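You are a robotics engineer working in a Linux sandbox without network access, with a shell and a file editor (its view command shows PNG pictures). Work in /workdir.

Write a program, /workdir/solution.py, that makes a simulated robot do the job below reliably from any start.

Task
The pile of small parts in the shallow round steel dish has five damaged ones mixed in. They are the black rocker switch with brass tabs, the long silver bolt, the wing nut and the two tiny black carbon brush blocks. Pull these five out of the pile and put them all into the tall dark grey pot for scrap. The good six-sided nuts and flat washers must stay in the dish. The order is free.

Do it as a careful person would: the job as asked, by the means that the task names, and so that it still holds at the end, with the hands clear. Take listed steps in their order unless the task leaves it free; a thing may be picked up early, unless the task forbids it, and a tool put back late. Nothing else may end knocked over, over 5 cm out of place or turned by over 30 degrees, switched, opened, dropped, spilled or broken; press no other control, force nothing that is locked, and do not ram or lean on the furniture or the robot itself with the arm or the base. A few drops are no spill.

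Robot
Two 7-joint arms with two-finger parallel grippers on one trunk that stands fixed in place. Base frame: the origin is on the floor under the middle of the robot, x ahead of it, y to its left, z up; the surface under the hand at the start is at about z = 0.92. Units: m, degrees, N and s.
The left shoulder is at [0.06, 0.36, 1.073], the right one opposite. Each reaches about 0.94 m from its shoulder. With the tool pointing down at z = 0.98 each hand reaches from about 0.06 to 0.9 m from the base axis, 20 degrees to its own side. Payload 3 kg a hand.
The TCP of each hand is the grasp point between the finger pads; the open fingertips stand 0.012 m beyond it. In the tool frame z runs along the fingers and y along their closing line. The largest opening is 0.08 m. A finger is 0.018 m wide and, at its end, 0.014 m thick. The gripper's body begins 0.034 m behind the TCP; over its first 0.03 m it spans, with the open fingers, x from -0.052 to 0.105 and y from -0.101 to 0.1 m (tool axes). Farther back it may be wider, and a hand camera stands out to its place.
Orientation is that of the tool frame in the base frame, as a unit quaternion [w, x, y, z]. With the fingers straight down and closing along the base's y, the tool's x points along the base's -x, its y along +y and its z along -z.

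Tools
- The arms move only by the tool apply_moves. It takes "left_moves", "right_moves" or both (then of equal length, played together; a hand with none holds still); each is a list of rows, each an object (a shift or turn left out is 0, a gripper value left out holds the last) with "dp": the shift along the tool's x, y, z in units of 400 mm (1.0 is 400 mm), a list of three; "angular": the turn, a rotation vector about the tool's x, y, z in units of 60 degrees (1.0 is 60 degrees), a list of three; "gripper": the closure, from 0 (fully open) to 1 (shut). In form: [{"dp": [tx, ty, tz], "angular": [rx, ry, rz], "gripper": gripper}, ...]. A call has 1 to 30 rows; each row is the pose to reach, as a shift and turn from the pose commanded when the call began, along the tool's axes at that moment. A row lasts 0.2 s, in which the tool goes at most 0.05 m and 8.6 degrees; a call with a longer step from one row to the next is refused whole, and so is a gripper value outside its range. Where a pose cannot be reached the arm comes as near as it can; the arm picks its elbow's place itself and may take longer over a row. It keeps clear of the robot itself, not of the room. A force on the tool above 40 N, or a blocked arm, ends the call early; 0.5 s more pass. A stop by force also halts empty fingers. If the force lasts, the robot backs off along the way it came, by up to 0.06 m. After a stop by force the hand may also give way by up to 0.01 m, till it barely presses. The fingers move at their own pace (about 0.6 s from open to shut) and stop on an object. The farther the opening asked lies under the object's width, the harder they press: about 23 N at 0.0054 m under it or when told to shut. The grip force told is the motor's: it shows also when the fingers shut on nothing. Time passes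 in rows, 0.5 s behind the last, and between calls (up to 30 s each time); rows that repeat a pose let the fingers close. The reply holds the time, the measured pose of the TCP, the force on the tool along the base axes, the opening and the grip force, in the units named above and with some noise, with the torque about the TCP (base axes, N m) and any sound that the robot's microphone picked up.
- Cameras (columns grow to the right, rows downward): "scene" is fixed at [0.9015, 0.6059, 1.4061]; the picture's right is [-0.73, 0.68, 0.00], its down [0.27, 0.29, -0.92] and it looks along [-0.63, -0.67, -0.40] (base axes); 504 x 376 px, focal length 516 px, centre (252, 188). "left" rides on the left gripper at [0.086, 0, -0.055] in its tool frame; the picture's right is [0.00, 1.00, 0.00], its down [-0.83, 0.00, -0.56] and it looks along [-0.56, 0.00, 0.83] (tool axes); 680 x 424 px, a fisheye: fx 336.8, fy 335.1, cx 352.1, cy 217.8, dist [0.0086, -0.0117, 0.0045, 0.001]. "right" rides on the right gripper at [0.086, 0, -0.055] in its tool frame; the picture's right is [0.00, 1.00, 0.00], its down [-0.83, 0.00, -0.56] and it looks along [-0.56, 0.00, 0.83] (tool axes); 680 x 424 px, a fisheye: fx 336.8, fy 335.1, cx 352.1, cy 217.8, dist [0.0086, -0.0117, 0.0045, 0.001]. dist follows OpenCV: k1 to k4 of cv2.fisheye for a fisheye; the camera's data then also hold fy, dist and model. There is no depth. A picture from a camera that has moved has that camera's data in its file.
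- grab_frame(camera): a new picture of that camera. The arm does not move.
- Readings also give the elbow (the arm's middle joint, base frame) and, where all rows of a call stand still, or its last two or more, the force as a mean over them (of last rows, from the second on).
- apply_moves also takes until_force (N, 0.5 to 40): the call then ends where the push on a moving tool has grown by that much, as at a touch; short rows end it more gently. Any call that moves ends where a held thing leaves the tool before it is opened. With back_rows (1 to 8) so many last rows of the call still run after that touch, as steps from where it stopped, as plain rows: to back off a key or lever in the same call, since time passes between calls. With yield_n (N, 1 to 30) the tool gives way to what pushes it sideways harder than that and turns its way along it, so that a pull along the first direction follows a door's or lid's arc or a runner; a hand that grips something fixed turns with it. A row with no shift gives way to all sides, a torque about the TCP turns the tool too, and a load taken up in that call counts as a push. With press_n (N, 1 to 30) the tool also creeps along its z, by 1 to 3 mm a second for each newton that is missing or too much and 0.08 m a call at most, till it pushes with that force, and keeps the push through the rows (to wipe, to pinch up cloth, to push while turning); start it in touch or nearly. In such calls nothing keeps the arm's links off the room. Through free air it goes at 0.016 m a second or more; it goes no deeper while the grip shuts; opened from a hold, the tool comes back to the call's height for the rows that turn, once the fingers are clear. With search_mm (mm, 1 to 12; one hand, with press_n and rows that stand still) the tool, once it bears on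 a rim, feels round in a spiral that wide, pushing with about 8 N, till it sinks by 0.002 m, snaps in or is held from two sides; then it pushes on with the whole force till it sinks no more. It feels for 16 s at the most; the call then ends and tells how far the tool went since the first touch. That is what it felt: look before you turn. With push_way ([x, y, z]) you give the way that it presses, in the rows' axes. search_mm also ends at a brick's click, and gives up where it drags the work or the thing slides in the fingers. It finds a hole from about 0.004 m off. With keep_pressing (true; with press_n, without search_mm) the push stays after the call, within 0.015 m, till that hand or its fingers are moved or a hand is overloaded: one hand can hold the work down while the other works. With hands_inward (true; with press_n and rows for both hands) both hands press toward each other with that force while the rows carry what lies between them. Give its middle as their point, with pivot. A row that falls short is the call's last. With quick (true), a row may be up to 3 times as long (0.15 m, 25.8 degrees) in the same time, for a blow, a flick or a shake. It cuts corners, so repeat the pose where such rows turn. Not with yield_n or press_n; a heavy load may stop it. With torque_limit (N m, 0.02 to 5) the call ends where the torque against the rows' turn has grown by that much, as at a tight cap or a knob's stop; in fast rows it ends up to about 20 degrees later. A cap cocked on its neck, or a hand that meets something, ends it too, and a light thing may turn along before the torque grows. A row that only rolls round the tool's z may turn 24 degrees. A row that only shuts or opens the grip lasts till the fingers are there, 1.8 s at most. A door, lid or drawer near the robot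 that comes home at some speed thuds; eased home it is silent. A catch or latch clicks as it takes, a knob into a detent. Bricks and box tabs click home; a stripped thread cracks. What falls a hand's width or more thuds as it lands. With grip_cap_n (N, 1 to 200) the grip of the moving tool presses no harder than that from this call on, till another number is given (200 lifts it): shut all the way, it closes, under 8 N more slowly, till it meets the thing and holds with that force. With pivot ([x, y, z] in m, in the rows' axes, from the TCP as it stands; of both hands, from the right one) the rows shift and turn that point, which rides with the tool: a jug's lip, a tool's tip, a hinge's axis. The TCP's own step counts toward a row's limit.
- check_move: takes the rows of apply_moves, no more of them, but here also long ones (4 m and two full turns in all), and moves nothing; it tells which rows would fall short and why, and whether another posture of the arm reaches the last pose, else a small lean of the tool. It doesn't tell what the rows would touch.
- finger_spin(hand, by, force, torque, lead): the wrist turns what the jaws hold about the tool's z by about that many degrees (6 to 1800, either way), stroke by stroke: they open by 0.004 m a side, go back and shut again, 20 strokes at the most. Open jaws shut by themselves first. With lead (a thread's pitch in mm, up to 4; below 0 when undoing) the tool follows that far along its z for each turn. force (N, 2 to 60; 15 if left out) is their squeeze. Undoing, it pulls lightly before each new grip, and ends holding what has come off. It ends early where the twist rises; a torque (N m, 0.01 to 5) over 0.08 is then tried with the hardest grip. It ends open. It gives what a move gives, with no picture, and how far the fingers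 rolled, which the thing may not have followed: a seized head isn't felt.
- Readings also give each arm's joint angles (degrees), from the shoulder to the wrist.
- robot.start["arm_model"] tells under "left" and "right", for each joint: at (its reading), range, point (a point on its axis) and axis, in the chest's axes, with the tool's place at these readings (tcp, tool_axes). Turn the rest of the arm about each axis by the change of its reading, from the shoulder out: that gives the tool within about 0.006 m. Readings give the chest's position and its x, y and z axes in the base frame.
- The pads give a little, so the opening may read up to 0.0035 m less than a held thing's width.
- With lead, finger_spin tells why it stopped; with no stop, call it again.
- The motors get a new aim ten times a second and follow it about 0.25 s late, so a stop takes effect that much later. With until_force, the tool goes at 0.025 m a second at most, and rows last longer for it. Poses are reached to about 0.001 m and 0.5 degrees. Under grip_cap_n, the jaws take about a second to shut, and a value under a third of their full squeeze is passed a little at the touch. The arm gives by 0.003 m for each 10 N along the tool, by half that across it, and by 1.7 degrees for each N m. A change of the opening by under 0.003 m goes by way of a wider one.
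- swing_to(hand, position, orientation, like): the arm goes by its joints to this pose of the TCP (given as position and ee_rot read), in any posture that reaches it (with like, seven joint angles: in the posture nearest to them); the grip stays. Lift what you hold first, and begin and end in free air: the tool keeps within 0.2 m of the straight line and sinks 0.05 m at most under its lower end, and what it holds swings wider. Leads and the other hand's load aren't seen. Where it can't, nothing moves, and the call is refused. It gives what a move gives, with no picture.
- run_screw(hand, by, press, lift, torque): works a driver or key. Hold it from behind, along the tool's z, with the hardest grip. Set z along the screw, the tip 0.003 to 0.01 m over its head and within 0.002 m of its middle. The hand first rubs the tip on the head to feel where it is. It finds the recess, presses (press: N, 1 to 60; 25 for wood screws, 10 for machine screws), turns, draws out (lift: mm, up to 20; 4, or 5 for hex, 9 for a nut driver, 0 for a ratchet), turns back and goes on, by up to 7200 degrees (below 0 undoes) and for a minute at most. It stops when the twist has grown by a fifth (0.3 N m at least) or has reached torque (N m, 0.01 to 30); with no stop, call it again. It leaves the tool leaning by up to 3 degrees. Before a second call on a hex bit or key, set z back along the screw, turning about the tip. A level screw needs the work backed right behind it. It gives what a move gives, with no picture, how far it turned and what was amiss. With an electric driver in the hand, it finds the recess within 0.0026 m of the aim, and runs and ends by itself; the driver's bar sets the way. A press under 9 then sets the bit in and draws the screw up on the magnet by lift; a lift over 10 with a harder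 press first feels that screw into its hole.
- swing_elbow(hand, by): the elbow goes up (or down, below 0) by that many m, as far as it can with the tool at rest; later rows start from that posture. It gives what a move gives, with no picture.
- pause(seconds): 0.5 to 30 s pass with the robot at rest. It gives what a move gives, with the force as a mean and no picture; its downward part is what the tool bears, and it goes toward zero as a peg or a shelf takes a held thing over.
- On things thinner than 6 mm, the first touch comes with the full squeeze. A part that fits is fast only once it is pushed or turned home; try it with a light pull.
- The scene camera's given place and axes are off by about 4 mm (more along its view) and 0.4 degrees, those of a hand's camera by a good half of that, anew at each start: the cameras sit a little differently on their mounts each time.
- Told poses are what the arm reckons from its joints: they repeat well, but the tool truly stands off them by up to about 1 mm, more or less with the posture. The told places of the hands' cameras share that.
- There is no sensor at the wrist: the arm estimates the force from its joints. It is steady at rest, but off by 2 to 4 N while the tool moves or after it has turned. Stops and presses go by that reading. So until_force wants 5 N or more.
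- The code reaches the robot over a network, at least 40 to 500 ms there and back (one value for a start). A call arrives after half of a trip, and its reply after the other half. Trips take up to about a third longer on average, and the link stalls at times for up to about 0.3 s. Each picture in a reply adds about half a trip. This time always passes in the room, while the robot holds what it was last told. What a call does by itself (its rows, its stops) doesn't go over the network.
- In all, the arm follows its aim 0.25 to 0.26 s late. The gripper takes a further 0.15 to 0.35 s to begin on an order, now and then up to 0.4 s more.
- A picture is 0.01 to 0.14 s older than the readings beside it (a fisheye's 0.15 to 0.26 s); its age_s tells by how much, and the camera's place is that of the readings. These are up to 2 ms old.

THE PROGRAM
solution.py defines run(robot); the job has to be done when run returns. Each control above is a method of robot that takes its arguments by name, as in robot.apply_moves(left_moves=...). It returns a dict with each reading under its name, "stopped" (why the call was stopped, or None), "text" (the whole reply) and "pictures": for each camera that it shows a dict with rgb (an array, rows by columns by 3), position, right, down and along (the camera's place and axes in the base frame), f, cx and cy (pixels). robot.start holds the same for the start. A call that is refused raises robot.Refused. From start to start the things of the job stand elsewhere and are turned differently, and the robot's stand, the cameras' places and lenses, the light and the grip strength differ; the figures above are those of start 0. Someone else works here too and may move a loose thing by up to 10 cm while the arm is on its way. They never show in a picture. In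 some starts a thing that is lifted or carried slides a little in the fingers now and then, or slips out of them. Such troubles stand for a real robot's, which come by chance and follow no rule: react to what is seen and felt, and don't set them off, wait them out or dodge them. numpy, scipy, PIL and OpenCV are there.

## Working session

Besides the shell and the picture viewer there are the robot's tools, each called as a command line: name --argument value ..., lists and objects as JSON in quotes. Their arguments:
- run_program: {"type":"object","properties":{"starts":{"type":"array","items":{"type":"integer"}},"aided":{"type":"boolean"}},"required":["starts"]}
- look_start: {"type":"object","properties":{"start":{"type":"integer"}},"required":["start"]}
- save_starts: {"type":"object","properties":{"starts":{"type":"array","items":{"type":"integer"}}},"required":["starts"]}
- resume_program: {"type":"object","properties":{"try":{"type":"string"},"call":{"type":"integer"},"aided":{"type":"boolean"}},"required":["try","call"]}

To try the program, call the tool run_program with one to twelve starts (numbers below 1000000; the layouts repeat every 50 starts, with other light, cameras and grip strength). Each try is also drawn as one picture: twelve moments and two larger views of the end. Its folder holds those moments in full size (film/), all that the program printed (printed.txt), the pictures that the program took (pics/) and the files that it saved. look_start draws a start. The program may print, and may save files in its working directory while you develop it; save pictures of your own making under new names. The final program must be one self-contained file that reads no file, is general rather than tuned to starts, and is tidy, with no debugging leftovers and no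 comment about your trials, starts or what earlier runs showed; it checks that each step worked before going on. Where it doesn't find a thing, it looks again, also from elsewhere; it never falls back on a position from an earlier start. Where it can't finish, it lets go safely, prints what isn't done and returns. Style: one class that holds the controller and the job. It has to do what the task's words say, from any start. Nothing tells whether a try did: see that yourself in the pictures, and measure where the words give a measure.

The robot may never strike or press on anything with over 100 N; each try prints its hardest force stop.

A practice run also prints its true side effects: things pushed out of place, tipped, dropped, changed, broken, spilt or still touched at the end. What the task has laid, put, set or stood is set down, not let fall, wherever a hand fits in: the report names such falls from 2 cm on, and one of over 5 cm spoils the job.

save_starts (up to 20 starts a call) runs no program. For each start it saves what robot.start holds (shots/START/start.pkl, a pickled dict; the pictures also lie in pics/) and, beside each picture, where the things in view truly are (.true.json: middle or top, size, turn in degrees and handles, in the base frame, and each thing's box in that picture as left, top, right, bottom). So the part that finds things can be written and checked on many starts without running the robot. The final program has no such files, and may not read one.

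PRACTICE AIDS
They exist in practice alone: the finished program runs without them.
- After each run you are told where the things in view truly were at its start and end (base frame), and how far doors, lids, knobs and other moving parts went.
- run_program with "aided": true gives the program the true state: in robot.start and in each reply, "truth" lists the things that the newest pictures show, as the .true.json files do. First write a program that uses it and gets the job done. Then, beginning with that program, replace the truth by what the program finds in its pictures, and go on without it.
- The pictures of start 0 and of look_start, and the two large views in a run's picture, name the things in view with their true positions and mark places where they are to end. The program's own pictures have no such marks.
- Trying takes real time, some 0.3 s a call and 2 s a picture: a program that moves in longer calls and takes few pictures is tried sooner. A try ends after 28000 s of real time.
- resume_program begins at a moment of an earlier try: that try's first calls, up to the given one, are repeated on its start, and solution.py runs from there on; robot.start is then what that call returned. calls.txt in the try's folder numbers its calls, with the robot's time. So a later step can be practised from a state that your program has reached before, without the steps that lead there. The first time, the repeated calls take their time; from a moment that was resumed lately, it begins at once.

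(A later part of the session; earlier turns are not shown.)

run_program --starts '[0]' --aided true

```text
start 0: the program ran to its end; ended at 73 s after 51 calls; force stops 0; side effects: tape roll was pushed out of place; quench pot was pushed out of place; combination pliers was pushed out of place; quench pot is still touched; picture: runs/010_start0/film.png
truly, at the start (base frame, m): spare switch middle [0.502, -0.08, 0.941], turned 90.0 degrees; steel quench pot middle [0.576, 0.261, 0.968], turned 11.0 degrees; bolt middle [0.569, -0.048, 0.943], turned 88.0 degrees; worn carbon brush middle [0.486, -0.076, 0.941], turned 91.0 degrees; used carbon brush middle [0.492, -0.017, 0.942], turned 90.0 degrees; wing nut middle [0.472, -0.05, 0.944], turned 90.0 degrees; nut middle [0.538, -0.095, 0.938], turned 90.0 degrees; nut middle [0.519, -0.062, 0.938], turned 90.0 degrees; washer middle [0.55, -0.064, 0.935], turned 90.0 degrees; steel parts dish middle [0.52, -0.05, 0.941], turned 90.0 degrees; nut middle [0.519, -0.038, 0.938], turned 90.0 degrees; washer middle [0.55, -0.036, 0.935], turned 90.0 degrees; washer middle [0.532, -0.006, 0.935], turned 90.0 degrees; dusting brush middle [0.66, -0.41, 0.928], turned 98.0 degrees; top right small parts cabinet drawer middle [0.4, -0.644, 1.089], slid to 0.0 (shut 0.0, open 0.125); steel flat bar middle [0.59, -0.51, 0.924], turned 90.0 degrees
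truly, at the end (base frame, m): spare switch middle [0.502, -0.08, 0.941], turned 90.0 degrees; steel quench pot middle [0.877, 0.631, 0.968], turned -2.0 degrees; bolt middle [0.569, -0.048, 0.943], turned 88.0 degrees; worn carbon brush middle [0.486, -0.076, 0.941], turned 91.0 degrees; used carbon brush middle [0.492, -0.017, 0.942], turned 90.0 degrees; wing nut middle [0.472, -0.05, 0.944], turned 90.0 degrees; insulating tape middle [0.915, 0.536, 0.929], turned 87.0 degrees; steel rod middle [0.945, 0.655, 0.923], turned 50.0 degrees; combination pliers handle middle [0.872, 0.465, 0.929], turned to -0.0 degrees (shut 0.0, open 32.0); combination pliers middle [0.893, 0.488, 0.929], turned -74.0 degrees; grinder cord middle [0.972, 0.507, 0.928]; rear cover middle [1.016, 0.382, 0.952], turned 177.0 degrees; grinder plug middle [0.833, 0.284, 0.933], turned 110.0 degrees; nut middle [0.538, -0.095, 0.938], turned 90.0 degrees; diagonal pliers middle [0.926, 0.254, 0.929], turned 81.0 degrees; nut middle [0.519, -0.062, 0.938], turned 90.0 degrees
truly, parts that move: top right small parts cabinet drawer slides from 0 (shut) to 125 (open) mm: 0 at the start, 0 to 0 on the way, 0 at the end; combination pliers handle turns from 0 (shut) to 32 (open) degrees: 0 at the start, 0 to 0 on the way, -0 at the end; diagonal pliers handle turns from 0 (shut) to 32 (open) degrees: 0 at the start, 0 to 0 on the way, 0 at the end
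9, -0.198, 0.95] {'stopped': None, 'text': 'every row is in reach', 'every row is in reach': '', 'truth': [{'name': 'spare switch', 'centre': [0.502, -0.08, 0.941], 'size': [0.054, 0.018, 0.014], 'yaw': 90.0, 'tilt': 0, 'foot_top_z': [0.934, 0.948]}, {'name': 'steel quench pot', 'centre': [0.877, 0.631, 0.968], 'size': [0.096, 0.094, 0.095], 'yaw': -2.0, 'tilt': 0, 'foot_top_z': [0.92, 1.015]}, {'name': 'bolt', 'centre': [0.569, -0.048, 0.943], 'size': [0.058, 0.02, 0.017], 'yaw': 88.0, 'tilt': 0, 'foot_top_z': [0.934, 0.951]}, {'name': 'worn carbon brush', 'centre': [0.486, -0.076, 0.941], 'size': [0.014, 0.006, 0.015], 'yaw': 91.0, 'tilt': 0, 'foot_top_z': [0.934, 0.949]}, {'name': 'used carbon brush', 'centre': [0.492, -0.017, 0.942], 'size': [0.014, 0.006, 0.016], 'yaw': 90.0, 'tilt': 0, 'foot_top_z': [0.934, 0.95]}, {'name': 'wing nut', 'centre': [0.472, -0.05, 0.944], 'size': [0.038, 0.012, 0.019], 'yaw': 90.0, 'tilt': 0, 'foot_top_z': [0.934, 0.953]}, {'name': 'insulating tape', 'centre': [0.915, 0.536, 0.929], 'size': [0.062, 0.062, 0.019], 'yaw': 87.0, 'tilt': 0, 'foot_top_z': [0.92, 0.939]}, {'name': 'steel rod', 'centre': [0.945, 0.655, 0.923], 'size': [0.006, 0.005, 0.21], 'yaw': 50.0, 'tilt': 90, 'foot_top_z': [0.92, 0.925]}, {'name': 'combination pliers handle', 'centre': [0.872, 0.465, 0.929], 'moves': 'turns', 'axis': [0.0, 0.0, -1.0], 'pivot': [0.873, 0.526, 0.929], 'now': -0.0, 'shut_open': [0.0, 32.0]}, {'name': 'combination pliers', 'centre': [0.893, 0.488, 0.929], 'size': [0.165, 0.047, 0.018], 'yaw': -74.0, 'tilt': 0, 'foot_top_z': [0.92, 0.938]}, {'name': 'grinder cord', 'centre': [0.972, 0.507, 0.928], 'corners': [[0.868, 0.772, 0.918], [1.009, 0.104, 0.938], [1.009, 0.104, 0.938], [1.019, 0.73, 0.924]], 'top_z': 0.945}, {'name': 'rear cover', 'centre':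 [1.016, 0.382, 0.952], 'size': [0.072, 0.065, 0.117], 'yaw': 177.0, 'tilt': 94, 'foot_top_z': [0.906, 0.999]}, {'name': 'grinder plug', 'centre': [0.833, 0.284, 0.933], 'size': [0.037, 0.027, 0.063], 'yaw': 110.0, 'tilt': 94, 'foot_top_z': [0.916, 0.951]}, {'name': 'nut', 'centre': [0.538, -0.095, 0.938], 'size': [0.019, 0.016, 0.008], 'yaw': 90.0, 'tilt': 0, 'foot_top_z': [0.934, 0.942]}, {'name': 'diagonal pliers', 'centre': [0.926, 0.254, 0.929], 'size': [0.154, 0.047, 0.018], 'yaw': 81.0, 'tilt': 0, 'foot_top_z': [0.92, 0.938]}, {'name': 'nut', 'centre': [0.519, -0.062, 0.938], 'size': [0.019, 0.016, 0.008], 'yaw': 90.0, 'tilt': 0, 'foot_top_z': [0.934, 0.942]}], 'pictures': {}}
```

```bash
cd /workdir; cut -c1-220 runs/010_start0/printed.txt
```

```text
[0, -1, 0] depth 8 rel [-60.8 -37.5] z 1.0187 [1.1, 0.6, 0.3]
[0, -1, 0] depth 18 rel [-55.  -54.9] z 1.0086 [0.2, 0.3, 0.9]
[0, -1, 0] depth 28 rel [-51.7 -71.7] z 0.9991 [1.1, -0.1, 1.0]
[0, -1, 0] depth 36 rel [-38.5 -92.9] z 0.9907 [-0.5, 0.2, 1.1]
[0, -1, 0] depth 43 rel [-27.3 -99.2] z 0.9839 [0.7, -0.5, 1.3]
[-1, 0, 0] depth 8 rel [-28.1 -61.2] z 1.019 [0.9, -1.0, 0.9]
[-1, 0, 0] depth 18 rel [-50.1 -61.8] z 1.0088 [1.3, -0.9, 1.0]
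[-1, 0, 0] depth 28 rel [-83.1 -49.6] z 0.9983 [0.7, -0.7, 0.7]
[-1, 0, 0] depth 36 rel [-93.3 -29.5] z 0.9949 [0.7, -1.7, 1.2]
[-1, 0, 0] depth 43 rel [-93.2 -27.7] z 0.9888 [0.2, -2.1, 1.1]
go [300.2 653.5  35.9] err [-55.8 -27.5   6.9] stopped in row 16 (left hand): the force on the tool changed by as much as was asked; the commanded pose now lies on the row's line, as far along as the tool got F [-1.6, 0.
body touch [0.8202, 0.6035, 0.9819] [-1.6, 0.5, 0.5]
8 0.008 0.1 [-0.6, -2.0, -0.9] [-58.9 -20.4]
14 0.014 0.0 [-0.4, -2.3, -0.7] [-58.9 -20.4]
20 0.02 0.0 [-0.1, -2.3, -0.6] [-58.9 -20.4]
26 0.026 0.0 [0.3, -2.0, -0.8] [-58.9 -20.4]
32 0.032 0.0 [-0.2, -1.9, -0.8] [-58.9 -20.4]
[0.669, -0.198, 0.95] {'stopped': None, 'text': 'every row is in reach', 'every row is in reach': '', 'truth': [{'name': 'spare switch', 'centre': [0.502, -0.08, 0.941], 'size': [0.054, 0.018, 0.014], 'yaw': 90.0, 'tilt'
[0.602, -0.21, 0.95] {'stopped': None, 'text': 'every row is in reach', 'every row is in reach': '', 'truth': [{'name': 'spare switch', 'centre': [0.502, -0.08, 0.941], 'size': [0.054, 0.018, 0.014], 'yaw': 90.0, 'tilt':
[0.669, -0.198, 0.95] {'stopped': None, 'text': 'every row is in reach', 'every row is in reach': '', 'truth': [{'name': 'spare switch', 'centre': [0.502, -0.08, 0.941], 'size': [0.054, 0.018, 0.014], 'yaw': 90.0, 'tilt'
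```

View /workdir/runs/010_start0/film.png

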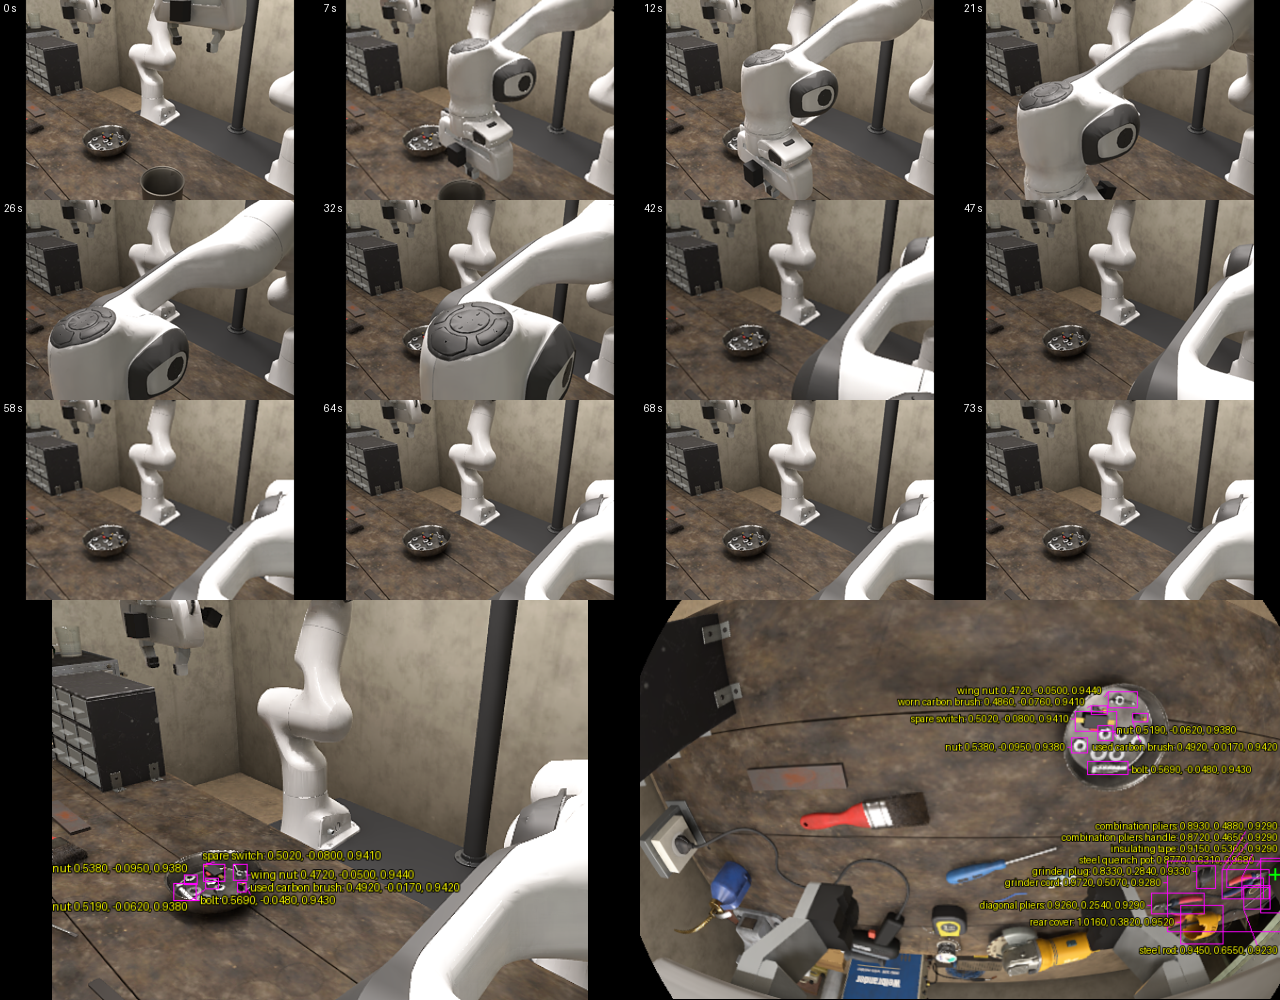

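```bash
cd /workdir; ls; cat base.py; cat cam.py; cat cal.py
```

```text
base.py
cal.py
cal005.pkl
cal006.pkl
cam.py
m1.py
m2.py
pics
runs
shots
solution.py
start0
tl.py
truth.py
v
import numpy as np, pickle, time
from scipy.spatial.transform import Rotation as Rot
DOWN=np.array([[-1.,0,0],[0,1,0],[0,0,-1]])
def q2R(q): return Rot.from_quat([q[1],q[2],q[3],q[0]]).as_matrix()
def ori(yaw=0,pitch=0,roll=0):
    return Rot.from_euler('z',yaw,degrees=True).as_matrix()@DOWN@Rot.from_euler('y',pitch,degrees=True).as_matrix()@Rot.from_euler('x',roll,degrees=True).as_matrix()
class B:
    def __init__(s,robot):
        s.r=robot; s.last=robot.start; s.log=[]; s.loud=False; s.ref=np.array([0.52,-0.05,0.946])
        s.cmd={h:(np.array(robot.start[h+'_position']),q2R(robot.start[h+'_ee_rot'])) for h in ('left','right')}
    def go(s,h,p,R,g=None,step=0.04,ang=7,hold=0,**kw):
        p0,R0=s.cmd[h]; p=np.array(p,float)
        d=R0.T@(p-p0); w=Rot.from_matrix(R0.T@R).as_rotvec(degrees=True)
        n=int(max(1,np.ceil(np.linalg.norm(d)/step),np.ceil(np.linalg.norm(w)/ang)))
        rows=[]
        for i in list(range(1,n+1))+[n]*hold:
            r={'dp':list(d*i/n/0.4),'angular':list(w*i/n/60)}
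            if g is not None: r['gripper']=g
            rows.append(r)
        t=time.time()
        s.last=s.r.apply_moves(**{h+'_moves':rows},**kw)
        pm=np.array(s.last[h+'_position']); Rm=q2R(s.last[h+'_ee_rot'])
        if s.last['stopped'] or s.loud: print('go',((pm-s.ref)*1000).round(1),'err',((pm-p)*1000).round(1),s.last['stopped'],'F',s.last[h+'_ft_force'],'op',s.last[h+'_opening'],s.last[h+'_grip_force'],[l for l in s.last['text'].split('\n') if 'sound' in l])
        s.cmd[h]=(p,R) if not s.last['stopped'] else (pm,Rm)
        return s.last
    def snap(s,c):
        r=s.r.grab_frame(camera=c); s.log.append(r); return r
    def save(s,n='log.pkl'): pickle.dump(s.log,open(n,'wb'))
    def tru(s,cam='scene',names=('dish',),ref=(0.52,-0.05,0.934)):
        r=s.r.grab_frame(camera=cam)
        print('   ',' | '.join('%s %s %s %s'%(t['name'][:10],np.round((np.array(t['centre'])-ref)*1000).astype(int).tolist(),t.get('yaw',t.get('now')),t.get('tilt','')) for t in sorted(r['truth'],key=lambda t:t['name']) if any(n in t['name'] for n in names)))
        return r
    def P(s,x,y,h): return s.ref+np.array([x,y,h])/1000+[0,0,0.0003]
    def drop(s,pot,R,op):
        p,_=s.cmd['left']; l=s.loud; s.loud=False
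        s.go('left',[p[0],p[1],1.06],R); s.snap('left')
        s.go('left',[pot[0],pot[1],1.06],R)
        s.loud=True
        s.go('left',[pot[0],pot[1],0.984],R,step=0.02)
        s.tru('left',names=('bolt','wing','switch','carbon brush'))
        s.go('left',[pot[0],pot[1],0.984],R,g=1-op/80,hold=3)
        s.loud=False
        s.go('left',[pot[0],pot[1],1.06],R)
        s.go('left',[0.52,-0.05,1.06],R); s.loud=l
        s.tru('left',names=('nut','washer','dish','switch','carbon brush','bolt'))
    def pick(s,path,R,op,cap=None):
        s.loud=False
        s.go('left',s.P(path[0][0],path[0][1],60),R,g=1-op/80,hold=2)
        s.go('left',s.P(*path[0]),R,step=0.02); s.loud=True
        for q in path[1:]: s.go('left',s.P(*q),R,step=0.003,hold=1)
        s.snap('left')
        kw={'grip_cap_n':cap} if cap else {}
        s.go('left',s.P(*path[-1]),R,g=1,hold=4,**kw)
        s.snap('left')
        s.go('left',s.P(path[-1][0],path[-1][1],40),R,step=0.008)
import numpy as np, cv2, pickle, json, glob
class Cam:
    def __init__(s,p):
        s.rgb=p['rgb']; s.o=np.array(p['position'],float); s.R=np.array([p['right'],p['down'],p['along']],float)
        s.fx=p['f']; s.fy=p.get('fy',p['f']); s.cx=p['cx']; s.cy=p['cy']; s.k=p.get('dist') if p.get('model')=='fisheye' else None
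    def proj(s,P):
        q=(np.asarray(P)-s.o)@s.R.T
        if s.k is None: return np.stack([s.fx*q[...,0]/q[...,2]+s.cx,s.fy*q[...,1]/q[...,2]+s.cy],-1)
        r=np.hypot(q[...,0],q[...,1])+1e-12; t=np.arctan2(r,q[...,2]); t2=t*t; k=s.k
        d=t*(1+t2*(k[0]+t2*(k[1]+t2*(k[2]+t2*k[3]))))/r
        return np.stack([s.fx*d*q[...,0]+s.cx,s.fy*d*q[...,1]+s.cy],-1)
    def ray(s,uv):
        uv=np.asarray(uv,float); x=(uv[...,0]-s.cx)/s.fx; y=(uv[...,1]-s.cy)/s.fy
        if s.k is None: v=np.stack([x,y,np.ones_like(x)],-1)
        else:
            d=np.hypot(x,y)+1e-12; t=d.copy(); k=s.k
            for _ in range(6): t2=t*t; t=d/(1+t2*(k[0]+t2*(k[1]+t2*(k[2]+t2*k[3]))))
            v=np.stack([x/d*np.sin(t),y/d*np.sin(t),np.cos(t)],-1)
        v=v@s.R; return v/np.linalg.norm(v,axis=-1,keepdims=True)
    def ortho(s,c,z,half,res):
        n=int(2*half/res); a=(np.arange(n)-n/2+.5)*res
        X,Y=np.meshgrid(c[0]+a,c[1]+a,indexing='ij')
        uv=s.proj(np.stack([X,Y,np.full_like(X,z)],-1)).astype(np.float32)
        return cv2.remap(s.rgb,uv[...,0],uv[...,1],cv2.INTER_CUBIC)
def load(png):
    d=json.load(open(png[:-4]+'.json')); d['rgb']=cv2.imread(png)[...,::-1].copy(); return d
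def grid(ims,n):
    ims=list(ims)
    while len(ims)%n: ims.append(np.zeros_like(ims[0]))
    return np.vstack([np.hstack(ims[i:i+n]) for i in range(0,len(ims),n)])
def save(n,im): cv2.imwrite(n,im[...,::-1] if im.ndim==3 else im)
def plane(c,o,u,v,hu,hv,res,gridmm=10):
    a=(np.arange(int(2*hu/res))+.5)*res-hu; b=(np.arange(int(2*hv/res))+.5)*res-hv
    P=np.array(o)+a[None,:,None]*np.array(u)+b[:,None,None]*np.array(v)
    uv=c.proj(P).astype(np.float32); im=cv2.remap(c.rgb,uv[...,0],uv[...,1],cv2.INTER_CUBIC)
    if gridmm:
        st=int(round(gridmm/1000/res))
        im[::st,::6]=(0,255,0); im[::6,::st]=(0,255,0)
    return im
from cam import *
from scipy.spatial.transform import Rotation as Rot
from scipy.optimize import least_squares
import copy, itertools
def corrected(c,m,off=(0,0,0)):
    d=copy.copy(c); d.o=c.o+c.R.T@m[:3]+off; d.R=Rot.from_rotvec(m[3:6]).as_matrix()@c.R; return d
def hit(c,uv,z):
    v=c.ray(uv); return c.o+v*((z-c.o[2])/v[...,2])[...,None]
def matches(C,cen,z=0.92,half=0.2,res=0.001,P=20,S=10):
    O=[]
    n=int(2*half/res); a=(np.arange(n)-n/2+.5)*res
    X,Y=np.meshgrid(cen[0]+a,cen[1]+a,indexing='ij'); G=np.stack([X,Y,np.full_like(X,z)],-1)
    for c in C:
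        uv=c.proj(G).astype(np.float32)
        g=np.log(cv2.cvtColor(c.rgb,cv2.COLOR_RGB2GRAY).astype(np.float32)+10)
        o=cv2.remap(g,uv[...,0],uv[...,1],cv2.INTER_LINEAR)
        o=cv2.GaussianBlur(o,(0,0),1)-cv2.GaussianBlur(o,(0,0),5)
        ok=(uv[...,0]>20)&(uv[...,0]<660)&(uv[...,1]>5)&(uv[...,1]<295)&(np.hypot(X-cen[0],Y-cen[1])>0.085)
        v=G-c.o; ok&=(-v[...,2]/np.linalg.norm(v,axis=-1)>0.5)
        ok=cv2.erode(ok.astype(np.uint8),np.ones((2*P+1,2*P+1)))>0
        O.append((o,ok))
    M=[]
    for i,j in itertools.combinations(range(len(C)),2):
        for r in range(P+S,n-P-S,25):
            for q in range(P+S,n-P-S,25):
                if not(O[i][1][r,q] and O[j][1][r,q]): continue
                s=cv2.matchTemplate(O[j][0][r-P-S:r+P+S+1,q-P-S:q+P+S+1],O[i][0][r-P:r+P+1,q-P:q+P+1],cv2.TM_CCOEFF_NORMED)
                y,x=np.unravel_index(s.argmax(),s.shape)
                if s[y,x]<0.6 or not(0<y<2*S and 0<x<2*S): continue
                cy=2*s[y,x]-s[y-1,x]-s[y+1,x]; cx=2*s[y,x]-s[y,x-1]-s[y,x+1]
                if min(cx,cy)<0.02: continue
                dy=(s[y+1,x]-s[y-1,x])/2/cy; dx=(s[y,x+1]-s[y,x-1])/2/cx
                pi=G[r,q]; pj=pi+np.array([y-S+dy,x-S+dx,0])*res
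                M.append((i,j,*C[i].proj(pi),*C[j].proj(pj)))
    return np.array(M)
def calib(C,M,sv=0.0004,sz=0.001):
    I=M[:,0].astype(int); J=M[:,1].astype(int)
    Rs=np.array([c.R for c in C]); os_=np.array([c.o for c in C])
    vi=np.array([C[i].R@C[i].ray(m[2:4]) for i,m in zip(I,M)]); vj=np.array([C[j].R@C[j].ray(m[4:6]) for j,m in zip(J,M)])
    def res(p):
        dR=Rot.from_rotvec(p[3:6]).as_matrix(); off=p[7:].reshape(-1,3)
        def h(v,K):
            w=np.einsum('ni,nij->nj',v@dR,Rs[K]); o=os_[K]+np.einsum('i,nij->nj',p[:3],Rs[K])+off[K]
            return (o+w*((0.92+p[6]-o[:,2])/w[:,2])[:,None])[:,:2]
        e=(h(vi,I)-h(vj,J)).ravel()/0.0004
        e=np.sign(e)*np.sqrt(2*np.log1p(e*e/2))
        return np.r_[e,p[:3]/0.003,p[3:6]/0.005,p[6]/sz,p[7:]/sv]
    r=least_squares(res,np.zeros(7+3*len(C)),x_scale=1e-3)
    cov=np.linalg.inv(r.jac.T@r.jac)
    return r.x,np.sqrt(np.diag(cov)),np.median(np.abs(r.fun[:2*len(M)]))*0.4
if __name__=='__main__':
    np.set_printoptions(suppress=True,precision=2,linewidth=160)
    for f,sel in (('runs/005_start0/log.pkl',[0,2,3,4,5,6,7,8,9,10,11,12]),('runs/005_start0/log.pkl',[0,7,9,11]),('runs/005_start0/log.pkl',[2,7,9,11]),('runs/006_start0/log.pkl',[2,3,4,5,6])):
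        L=pickle.load(open(f,'rb'))
        C=[Cam(list(L[i]['pictures'].values())[0]) for i in sel]
        M=matches(C,[0.52,-0.05]); p,s,e=calib(C,M)
        print(len(M),'t',p[:3]*1e3,s[:3]*1e3,'rot',np.degrees(p[3:6]),np.degrees(s[3:6]),'z',p[6]*1e3,s[6]*1e3,'res',e); print((p[7:].reshape(-1,3)*1e3).T)
        if len(sel)>4: pickle.dump([corrected(c,p,p[7+3*i:10+3*i]) for i,c in enumerate(C)],open(f'cal{f[5:8]}.pkl','wb'))
```

```bash
cd /workdir; cat solution.py | tail -70; cat runs/010_start0/printed.txt | head -60; cat runs/010_start0/calls.txt | head -30
```

```text
        s.cmd={h:(np.array(robot.start[h+'_position']),q2R(robot.start[h+'_ee_rot'])) for h in ('left','right')}
    def go(s,h,p,R,g=None,step=0.04,ang=7,hold=0,**kw):
        p0,R0=s.cmd[h]; p=np.array(p,float)
        d=R0.T@(p-p0); w=Rot.from_matrix(R0.T@R).as_rotvec(degrees=True)
        n=int(max(1,np.ceil(np.linalg.norm(d)/step),np.ceil(np.linalg.norm(w)/ang)))
        rows=[]
        for i in list(range(1,n+1))+[n]*hold:
            r={'dp':list(d*i/n/0.4),'angular':list(w*i/n/60)}
            if g is not None: r['gripper']=g
            rows.append(r)
        t=time.time()
        s.last=s.r.apply_moves(**{h+'_moves':rows},**kw)
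        pm=np.array(s.last[h+'_position']); Rm=q2R(s.last[h+'_ee_rot'])
        if s.last['stopped'] or s.loud: print('go',((pm-s.ref)*1000).round(1),'err',((pm-p)*1000).round(1),s.last['stopped'],'F',s.last[h+'_ft_force'],'op',s.last[h+'_opening'],s.last[h+'_grip_force'],[l for l in s.last['text'].split('\n') if 'sound' in l])
        s.cmd[h]=(p,R) if not s.last['stopped'] else (pm,Rm)
        return s.last
    def snap(s,c):
        r=s.r.grab_frame(camera=c); s.log.append(r); return r
    def save(s,n='log.pkl'): pickle.dump(s.log,open(n,'wb'))
    def tru(s,cam='scene',names=('dish',),ref=(0.52,-0.05,0.934)):
        r=s.r.grab_frame(camera=cam)
        print('   ',' | '.join('%s %s %s %s'%(t['name'][:10],np.round((np.array(t['centre'])-ref)*1000).astype(int).tolist(),t.get('yaw',t.get('now')),t.get('tilt','')) for t in sorted(r['truth'],key=lambda t:t['name']) if any(n in t['name'] for n in names)))
        return r
    def P(s,x,y,h): return s.ref+np.array([x,y,h])/1000+[0,0,0.0003]
    def drop(s,pot,R,op):
        p,_=s.cmd['left']; l=s.loud; s.loud=False
        s.go('left',[p[0],p[1],1.06],R); s.snap('left')
        s.go('left',[pot[0],pot[1],1.06],R)
        s.loud=True
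        s.go('left',[pot[0],pot[1],0.984],R,step=0.02)
        s.tru('left',names=('bolt','wing','switch','carbon brush'))
        s.go('left',[pot[0],pot[1],0.984],R,g=1-op/80,hold=3)
        s.loud=False
        s.go('left',[pot[0],pot[1],1.06],R)
        s.go('left',[0.52,-0.05,1.06],R); s.loud=l
        s.tru('left',names=('nut','washer','dish','switch','carbon brush','bolt'))
    def pick(s,path,R,op,cap=None):
        s.loud=False
        s.go('left',s.P(path[0][0],path[0][1],60),R,g=1-op/80,hold=2)
        s.go('left',s.P(*path[0]),R,step=0.02); s.loud=True
        for q in path[1:]: s.go('left',s.P(*q),R,step=0.003,hold=1)
        s.snap('left')
        kw={'grip_cap_n':cap} if cap else {}
        s.go('left',s.P(*path[-1]),R,g=1,hold=4,**kw)
        s.snap('left')
        s.go('left',s.P(path[-1][0],path[-1][1],40),R,step=0.008)
def run(robot):
    b=B(robot)
    def pot():
        r=robot.grab_frame(camera='scene'); return np.array([t for t in r['truth'] if 'pot' in t['name']][0]['centre'])
    c=pot(); R=ori(0)
    b.go('left',[c[0],c[1],1.06],R,g=1,hold=2)
    out=[]
    for d,far in (([0,-1,0],0.032),([-1,0,0],0.036)):
      for t in (8,18,28,36,43):
        z=1.015+0.012-t/1000
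        b.go('left',[c[0],c[1],z],R,step=0.02)
        p=np.array([c[0],c[1],z])+np.array(d)*far
        r=b.go('left',p,R,step=0.003,hold=2); c2=pot()
        print(d,'depth',t,'rel',((np.array(r['left_position'])-c2)[:2]*1000).round(1),'z',r['left_position'][2],r['left_ft_force']); c=c2
    b.go('left',[c[0],c[1],0.99],R)
    r=b.go('left',[c[0],c[1],0.975],R,step=0.001,until_force=5); print('body touch',r['left_position'],r['left_ft_force'])
    b.go('left',[c[0],c[1],0.9835],R); b.go('left',[c[0],c[1]+0.008,0.9835],R)
    for op in (8,14,20,26,32):
        r=b.go('left',[c[0],c[1]+0.008,0.9835],R,g=1-op/80,hold=4); print(op,r['left_opening'],r['left_grip_force'],r['left_ft_force'],((np.array(r['left_position'])-pot())[:2]*1000).round(1))
    b.go('left',[c[0],c[1]+0.008,0.9835],R,g=1,hold=4)
    b.go('left',[c[0],c[1],1.06],R)
    def chk(p,R):
        p0,R0=b.cmd['left']; print(p,robot.check_move(left_moves=[{'dp':list(R0.T@(np.array(p)-p0)/0.4),'angular':list(Rot.from_matrix(R0.T@R).as_rotvec(degrees=True)/60)}]))
    chk([0.669,-0.198,0.95],ori(-90)); chk([0.602,-0.21,0.95],ori(-90)); chk([0.669,-0.198,0.95],ori(-90,-20))
[0, -1, 0] depth 8 rel [-60.8 -37.5] z 1.0187 [1.1, 0.6, 0.3]
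[0, -1, 0] depth 18 rel [-55.  -54.9] z 1.0086 [0.2, 0.3, 0.9]
[0, -1, 0] depth 28 rel [-51.7 -71.7] z 0.9991 [1.1, -0.1, 1.0]
[0, -1, 0] depth 36 rel [-38.5 -92.9] z 0.9907 [-0.5, 0.2, 1.1]
[0, -1, 0] depth 43 rel [-27.3 -99.2] z 0.9839 [0.7, -0.5, 1.3]
[-1, 0, 0] depth 8 rel [-28.1 -61.2] z 1.019 [0.9, -1.0, 0.9]
[-1, 0, 0] depth 18 rel [-50.1 -61.8] z 1.0088 [1.3, -0.9, 1.0]
[-1, 0, 0] depth 28 rel [-83.1 -49.6] z 0.9983 [0.7, -0.7, 0.7]
[-1, 0, 0] depth 36 rel [-93.3 -29.5] z 0.9949 [0.7, -1.7, 1.2]
[-1, 0, 0] depth 43 rel [-93.2 -27.7] z 0.9888 [0.2, -2.1, 1.1]
go [300.2 653.5  35.9] err [-55.8 -27.5   6.9] stopped in row 16 (left hand): the force on the tool changed by as much as was asked; the commanded pose now lies on the row's line, as far along as the tool got F [-1.6, 0.5, 0.5] op 0.0 16.4 []
body touch [0.8202, 0.6035, 0.9819] [-1.6, 0.5, 0.5]
8 0.008 0.1 [-0.6, -2.0, -0.9] [-58.9 -20.4]
14 0.014 0.0 [-0.4, -2.3, -0.7] [-58.9 -20.4]
20 0.02 0.0 [-0.1, -2.3, -0.6] [-58.9 -20.4]
26 0.026 0.0 [0.3, -2.0, -0.8] [-58.9 -20.4]
32 0.032 0.0 [-0.2, -1.9, -0.8] [-58.9 -20.4]
[0.669, -0.198, 0.95] {'stopped': None, 'text': 'every row is in reach', 'every row is in reach': '', 'truth': [{'name': 'spare switch', 'centre': [0.502, -0.08, 0.941], 'size': [0.054, 0.018, 0.014], 'yaw': 90.0, 'tilt': 0, 'foot_top_z': [0.934, 0.948]}, {'name': 'steel quench pot', 'centre': [0.877, 0.631, 0.968], 'size': [0.096, 0.094, 0.095], 'yaw': -2.0, 'tilt': 0, 'foot_top_z': [0.92, 1.015]}, {'name': 'bolt', 'centre': [0.569, -0.048, 0.943], 'size': [0.058, 0.02, 0.017], 'yaw': 88.0, 'tilt': 0, 'foot_top_z': [0.934, 0.951]}, {'name': 'worn carbon brush', 'centre': [0.486, -0.076, 0.941], 'size': [0.014, 0.006, 0.015], 'yaw': 91.0, 'tilt': 0, 'foot_top_z': [0.934, 0.949]}, {'name': 'used carbon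 brush', 'centre': [0.492, -0.017, 0.942], 'size': [0.014, 0.006, 0.016], 'yaw': 90.0, 'tilt': 0, 'foot_top_z': [0.934, 0.95]}, {'name': 'wing nut', 'centre': [0.472, -0.05, 0.944], 'size': [0.038, 0.012, 0.019], 'yaw': 90.0, 'tilt': 0, 'foot_top_z': [0.934, 0.953]}, {'name': 'insulating tape', 'centre': [0.915, 0.536, 0.929], 'size': [0.062, 0.062, 0.019], 'yaw': 87.0, 'tilt': 0, 'foot_top_z': [0.92, 0.939]}, {'name': 'steel rod', 'centre': [0.945, 0.655, 0.923], 'size': [0.006, 0.005, 0.21], 'yaw': 50.0, 'tilt': 90, 'foot_top_z': [0.92, 0.925]}, {'name': 'combination pliers handle', 'centre': [0.872, 0.465, 0.929], 'moves': 'turns', 'axis': [0.0, 0.0, -1.0], 'pivot': [0.873, 0.526, 0.929], 'now': -0.0, 'shut_open': [0.0, 32.0]}, {'name': 'combination pliers', 'centre': [0.893, 0.488, 0.929], 'size': [0.165, 0.047, 0.018], 'yaw': -74.0, 'tilt': 0, 'foot_top_z': [0.92, 0.938]}, {'name': 'grinder cord', 'centre': [0.971, 0.506, 0.928], 'corners': [[0.868, 0.772, 0.919], [1.009, 0.104, 0.938], [1.009, 0.104, 0.938], [1.019, 0.73, 0.924]], 'top_z': 0.945}, {'name': 'rear cover', 'centre': [1.008, 0.382, 0.953], 'size': [0.072, 0.065, 0.117], 'yaw': 177.0, 'tilt': 93, 'foot_top_z': [0.903, 1.004]}, {'name': 'grinder plug', 'centre': [0.833, 0.284, 0.933], 'size': [0.037, 0.027, 0.063], 'yaw': 110.0, 'tilt': 94, 'foot_top_z': [0.916, 0.951]}, {'name': 'nut', 'centre': [0.538, -0.095, 0.938], 'size': [0.019, 0.016, 0.008], 'yaw': 90.0, 'tilt': 0, 'foot_top_z': [0.934, 0.942]}, {'name': 'diagonal pliers', 'centre': [0.926, 0.254, 0.929], 'size': [0.154, 0.047, 0.018], 'yaw': 81.0, 'tilt': 0, 'foot_top_z': [0.92, 0.938]}, {'name': 'nut', 'centre': [0.519, -0.062, 0.938], 'size': [0.019, 0.016, 0.008], 'yaw': 90.0, 'tilt': 0, 'foot_top_z': [0.934, 0.942]}], 'pictures': {}}
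[0.602, -0.21, 0.95] {'stopped': None, 'text': 'every row is in reach', 'every row is in reach': '', 'truth': [{'name': 'spare switch', 'centre': [0.502, -0.08, 0.941], 'size': [0.054, 0.018, 0.014], 'yaw': 90.0, 'tilt': 0, 'foot_top_z': [0.934, 0.948]}, {'name': 'steel quench pot', 'centre': [0.877, 0.631, 0.968], 'size': [0.096, 0.094, 0.095], 'yaw': -2.0, 'tilt': 0, 'foot_top_z': [0.92, 1.015]}, {'name': 'bolt', 'centre': [0.569, -0.048, 0.943], 'size': [0.058, 0.02, 0.017], 'yaw': 88.0, 'tilt': 0, 'foot_top_z': [0.934, 0.951]}, {'name': 'worn carbon brush', 'centre': [0.486, -0.076, 0.941], 'size': [0.014, 0.006, 0.015], 'yaw': 91.0, 'tilt': 0, 'foot_top_z': [0.934, 0.949]}, {'name': 'used carbon brush', 'centre': [0.492, -0.017, 0.942], 'size': [0.014, 0.006, 0.016], 'yaw': 90.0, 'tilt': 0, 'foot_top_z': [0.934, 0.95]}, {'name': 'wing nut', 'centre': [0.472, -0.05, 0.944], 'size': [0.038, 0.012, 0.019], 'yaw': 90.0, 'tilt': 0, 'foot_top_z': [0.934, 0.953]}, {'name': 'insulating tape', 'centre': [0.915, 0.536, 0.929], 'size': [0.062, 0.062, 0.019], 'yaw': 87.0, 'tilt': 0, 'foot_top_z': [0.92, 0.939]}, {'name': 'steel rod', 'centre': [0.945, 0.655, 0.923], 'size': [0.006, 0.005, 0.21], 'yaw': 50.0, 'tilt': 90, 'foot_top_z': [0.92, 0.925]}, {'name': 'combination pliers handle', 'centre': [0.872, 0.465, 0.929], 'moves': 'turns', 'axis': [0.0, 0.0, -1.0], 'pivot': [0.873, 0.526, 0.929], 'now': -0.0, 'shut_open': [0.0, 32.0]}, {'name': 'combination pliers', 'centre': [0.893, 0.488, 0.929], 'size': [0.165, 0.047, 0.018], 'yaw': -74.0, 'tilt': 0, 'foot_top_z': [0.92, 0.938]}, {'name': 'grinder cord', 'centre': [0.971, 0.507, 0.928], 'corners': [[0.868, 0.772, 0.919], [1.009, 0.104, 0.938], [1.009, 0.104, 0.938], [1.019, 0.73, 0.924]], 'top_z': 0.945}, {'name': 'rear cover',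 'centre': [1.013, 0.382, 0.953], 'size': [0.072, 0.065, 0.117], 'yaw': 177.0, 'tilt': 94, 'foot_top_z': [0.904, 1.001]}, {'name': 'grinder plug', 'centre': [0.833, 0.284, 0.933], 'size': [0.037, 0.027, 0.063], 'yaw': 110.0, 'tilt': 94, 'foot_top_z': [0.916, 0.951]}, {'name': 'nut', 'centre': [0.538, -0.095, 0.938], 'size': [0.019, 0.016, 0.008], 'yaw': 90.0, 'tilt': 0, 'foot_top_z': [0.934, 0.942]}, {'name': 'diagonal pliers', 'centre': [0.926, 0.254, 0.929], 'size': [0.154, 0.047, 0.018], 'yaw': 81.0, 'tilt': 0, 'foot_top_z': [0.92, 0.938]}, {'name': 'nut', 'centre': [0.519, -0.062, 0.938], 'size': [0.019, 0.016, 0.008], 'yaw': 90.0, 'tilt': 0, 'foot_top_z': [0.934, 0.942]}], 'pictures': {}}
[0.669, -0.198, 0.95] {'stopped': None, 'text': 'every row is in reach', 'every row is in reach': '', 'truth': [{'name': 'spare switch', 'centre': [0.502, -0.08, 0.941], 'size': [0.054, 0.018, 0.014], 'yaw': 90.0, 'tilt': 0, 'foot_top_z': [0.934, 0.948]}, {'name': 'steel quench pot', 'centre': [0.877, 0.631, 0.968], 'size': [0.096, 0.094, 0.095], 'yaw': -2.0, 'tilt': 0, 'foot_top_z': [0.92, 1.015]}, {'name': 'bolt', 'centre': [0.569, -0.048, 0.943], 'size': [0.058, 0.02, 0.017], 'yaw': 88.0, 'tilt': 0, 'foot_top_z': [0.934, 0.951]}, {'name': 'worn carbon brush', 'centre': [0.486, -0.076, 0.941], 'size': [0.014, 0.006, 0.015], 'yaw': 91.0, 'tilt': 0, 'foot_top_z': [0.934, 0.949]}, {'name': 'used carbon brush', 'centre': [0.492, -0.017, 0.942], 'size': [0.014, 0.006, 0.016], 'yaw': 90.0, 'tilt': 0, 'foot_top_z': [0.934, 0.95]}, {'name': 'wing nut', 'centre': [0.472, -0.05, 0.944], 'size': [0.038, 0.012, 0.019], 'yaw': 90.0, 'tilt': 0, 'foot_top_z': [0.934, 0.953]}, {'name': 'insulating tape', 'centre': [0.915, 0.536, 0.929], 'size': [0.062, 0.062, 0.019], 'yaw': 87.0, 'tilt': 0, 'foot_top_z':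 [0.92, 0.939]}, {'name': 'steel rod', 'centre': [0.945, 0.655, 0.923], 'size': [0.006, 0.005, 0.21], 'yaw': 50.0, 'tilt': 90, 'foot_top_z': [0.92, 0.925]}, {'name': 'combination pliers handle', 'centre': [0.872, 0.465, 0.929], 'moves': 'turns', 'axis': [0.0, 0.0, -1.0], 'pivot': [0.873, 0.526, 0.929], 'now': -0.0, 'shut_open': [0.0, 32.0]}, {'name': 'combination pliers', 'centre': [0.893, 0.488, 0.929], 'size': [0.165, 0.047, 0.018], 'yaw': -74.0, 'tilt': 0, 'foot_top_z': [0.92, 0.938]}, {'name': 'grinder cord', 'centre': [0.972, 0.507, 0.928], 'corners': [[0.868, 0.772, 0.918], [1.009, 0.104, 0.938], [1.009, 0.104, 0.938], [1.019, 0.73, 0.924]], 'top_z': 0.945}, {'name': 'rear cover', 'centre': [1.016, 0.382, 0.952], 'size': [0.072, 0.065, 0.117], 'yaw': 177.0, 'tilt': 94, 'foot_top_z': [0.906, 0.999]}, {'name': 'grinder plug', 'centre': [0.833, 0.284, 0.933], 'size': [0.037, 0.027, 0.063], 'yaw': 110.0, 'tilt': 94, 'foot_top_z': [0.916, 0.951]}, {'name': 'nut', 'centre': [0.538, -0.095, 0.938], 'size': [0.019, 0.016, 0.008], 'yaw': 90.0, 'tilt': 0, 'foot_top_z': [0.934, 0.942]}, {'name': 'diagonal pliers', 'centre': [0.926, 0.254, 0.929], 'size': [0.154, 0.047, 0.018], 'yaw': 81.0, 'tilt': 0, 'foot_top_z': [0.92, 0.938]}, {'name': 'nut', 'centre': [0.519, -0.062, 0.938], 'size': [0.019, 0.016, 0.008], 'yaw': 90.0, 'tilt': 0, 'foot_top_z': [0.934, 0.942]}], 'pictures': {}}
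1 0.1 s grab_frame
2 2.5 s apply_moves
3 3.7 s apply_moves
4 6.9 s apply_moves
5 7.0 s grab_frame
6 8.4 s apply_moves
7 11.6 s apply_moves
8 11.7 s grab_frame
9 13.1 s apply_moves
10 16.3 s apply_moves
11 16.4 s grab_frame
12 18.0 s apply_moves
13 21.2 s apply_moves
14 21.3 s grab_frame
15 23.1 s apply_moves
16 26.3 s apply_moves
17 26.4 s grab_frame
18 28.2 s apply_moves
19 31.8 s apply_moves
20 31.9 s grab_frame
21 33.3 s apply_moves
22 36.9 s apply_moves
23 37.0 s grab_frame
24 38.4 s apply_moves
25 42.0 s apply_moves
26 42.1 s grab_frame
27 43.4 s apply_moves
28 47.0 s apply_moves
29 47.0 s grab_frame
30 48.3 s apply_moves
```

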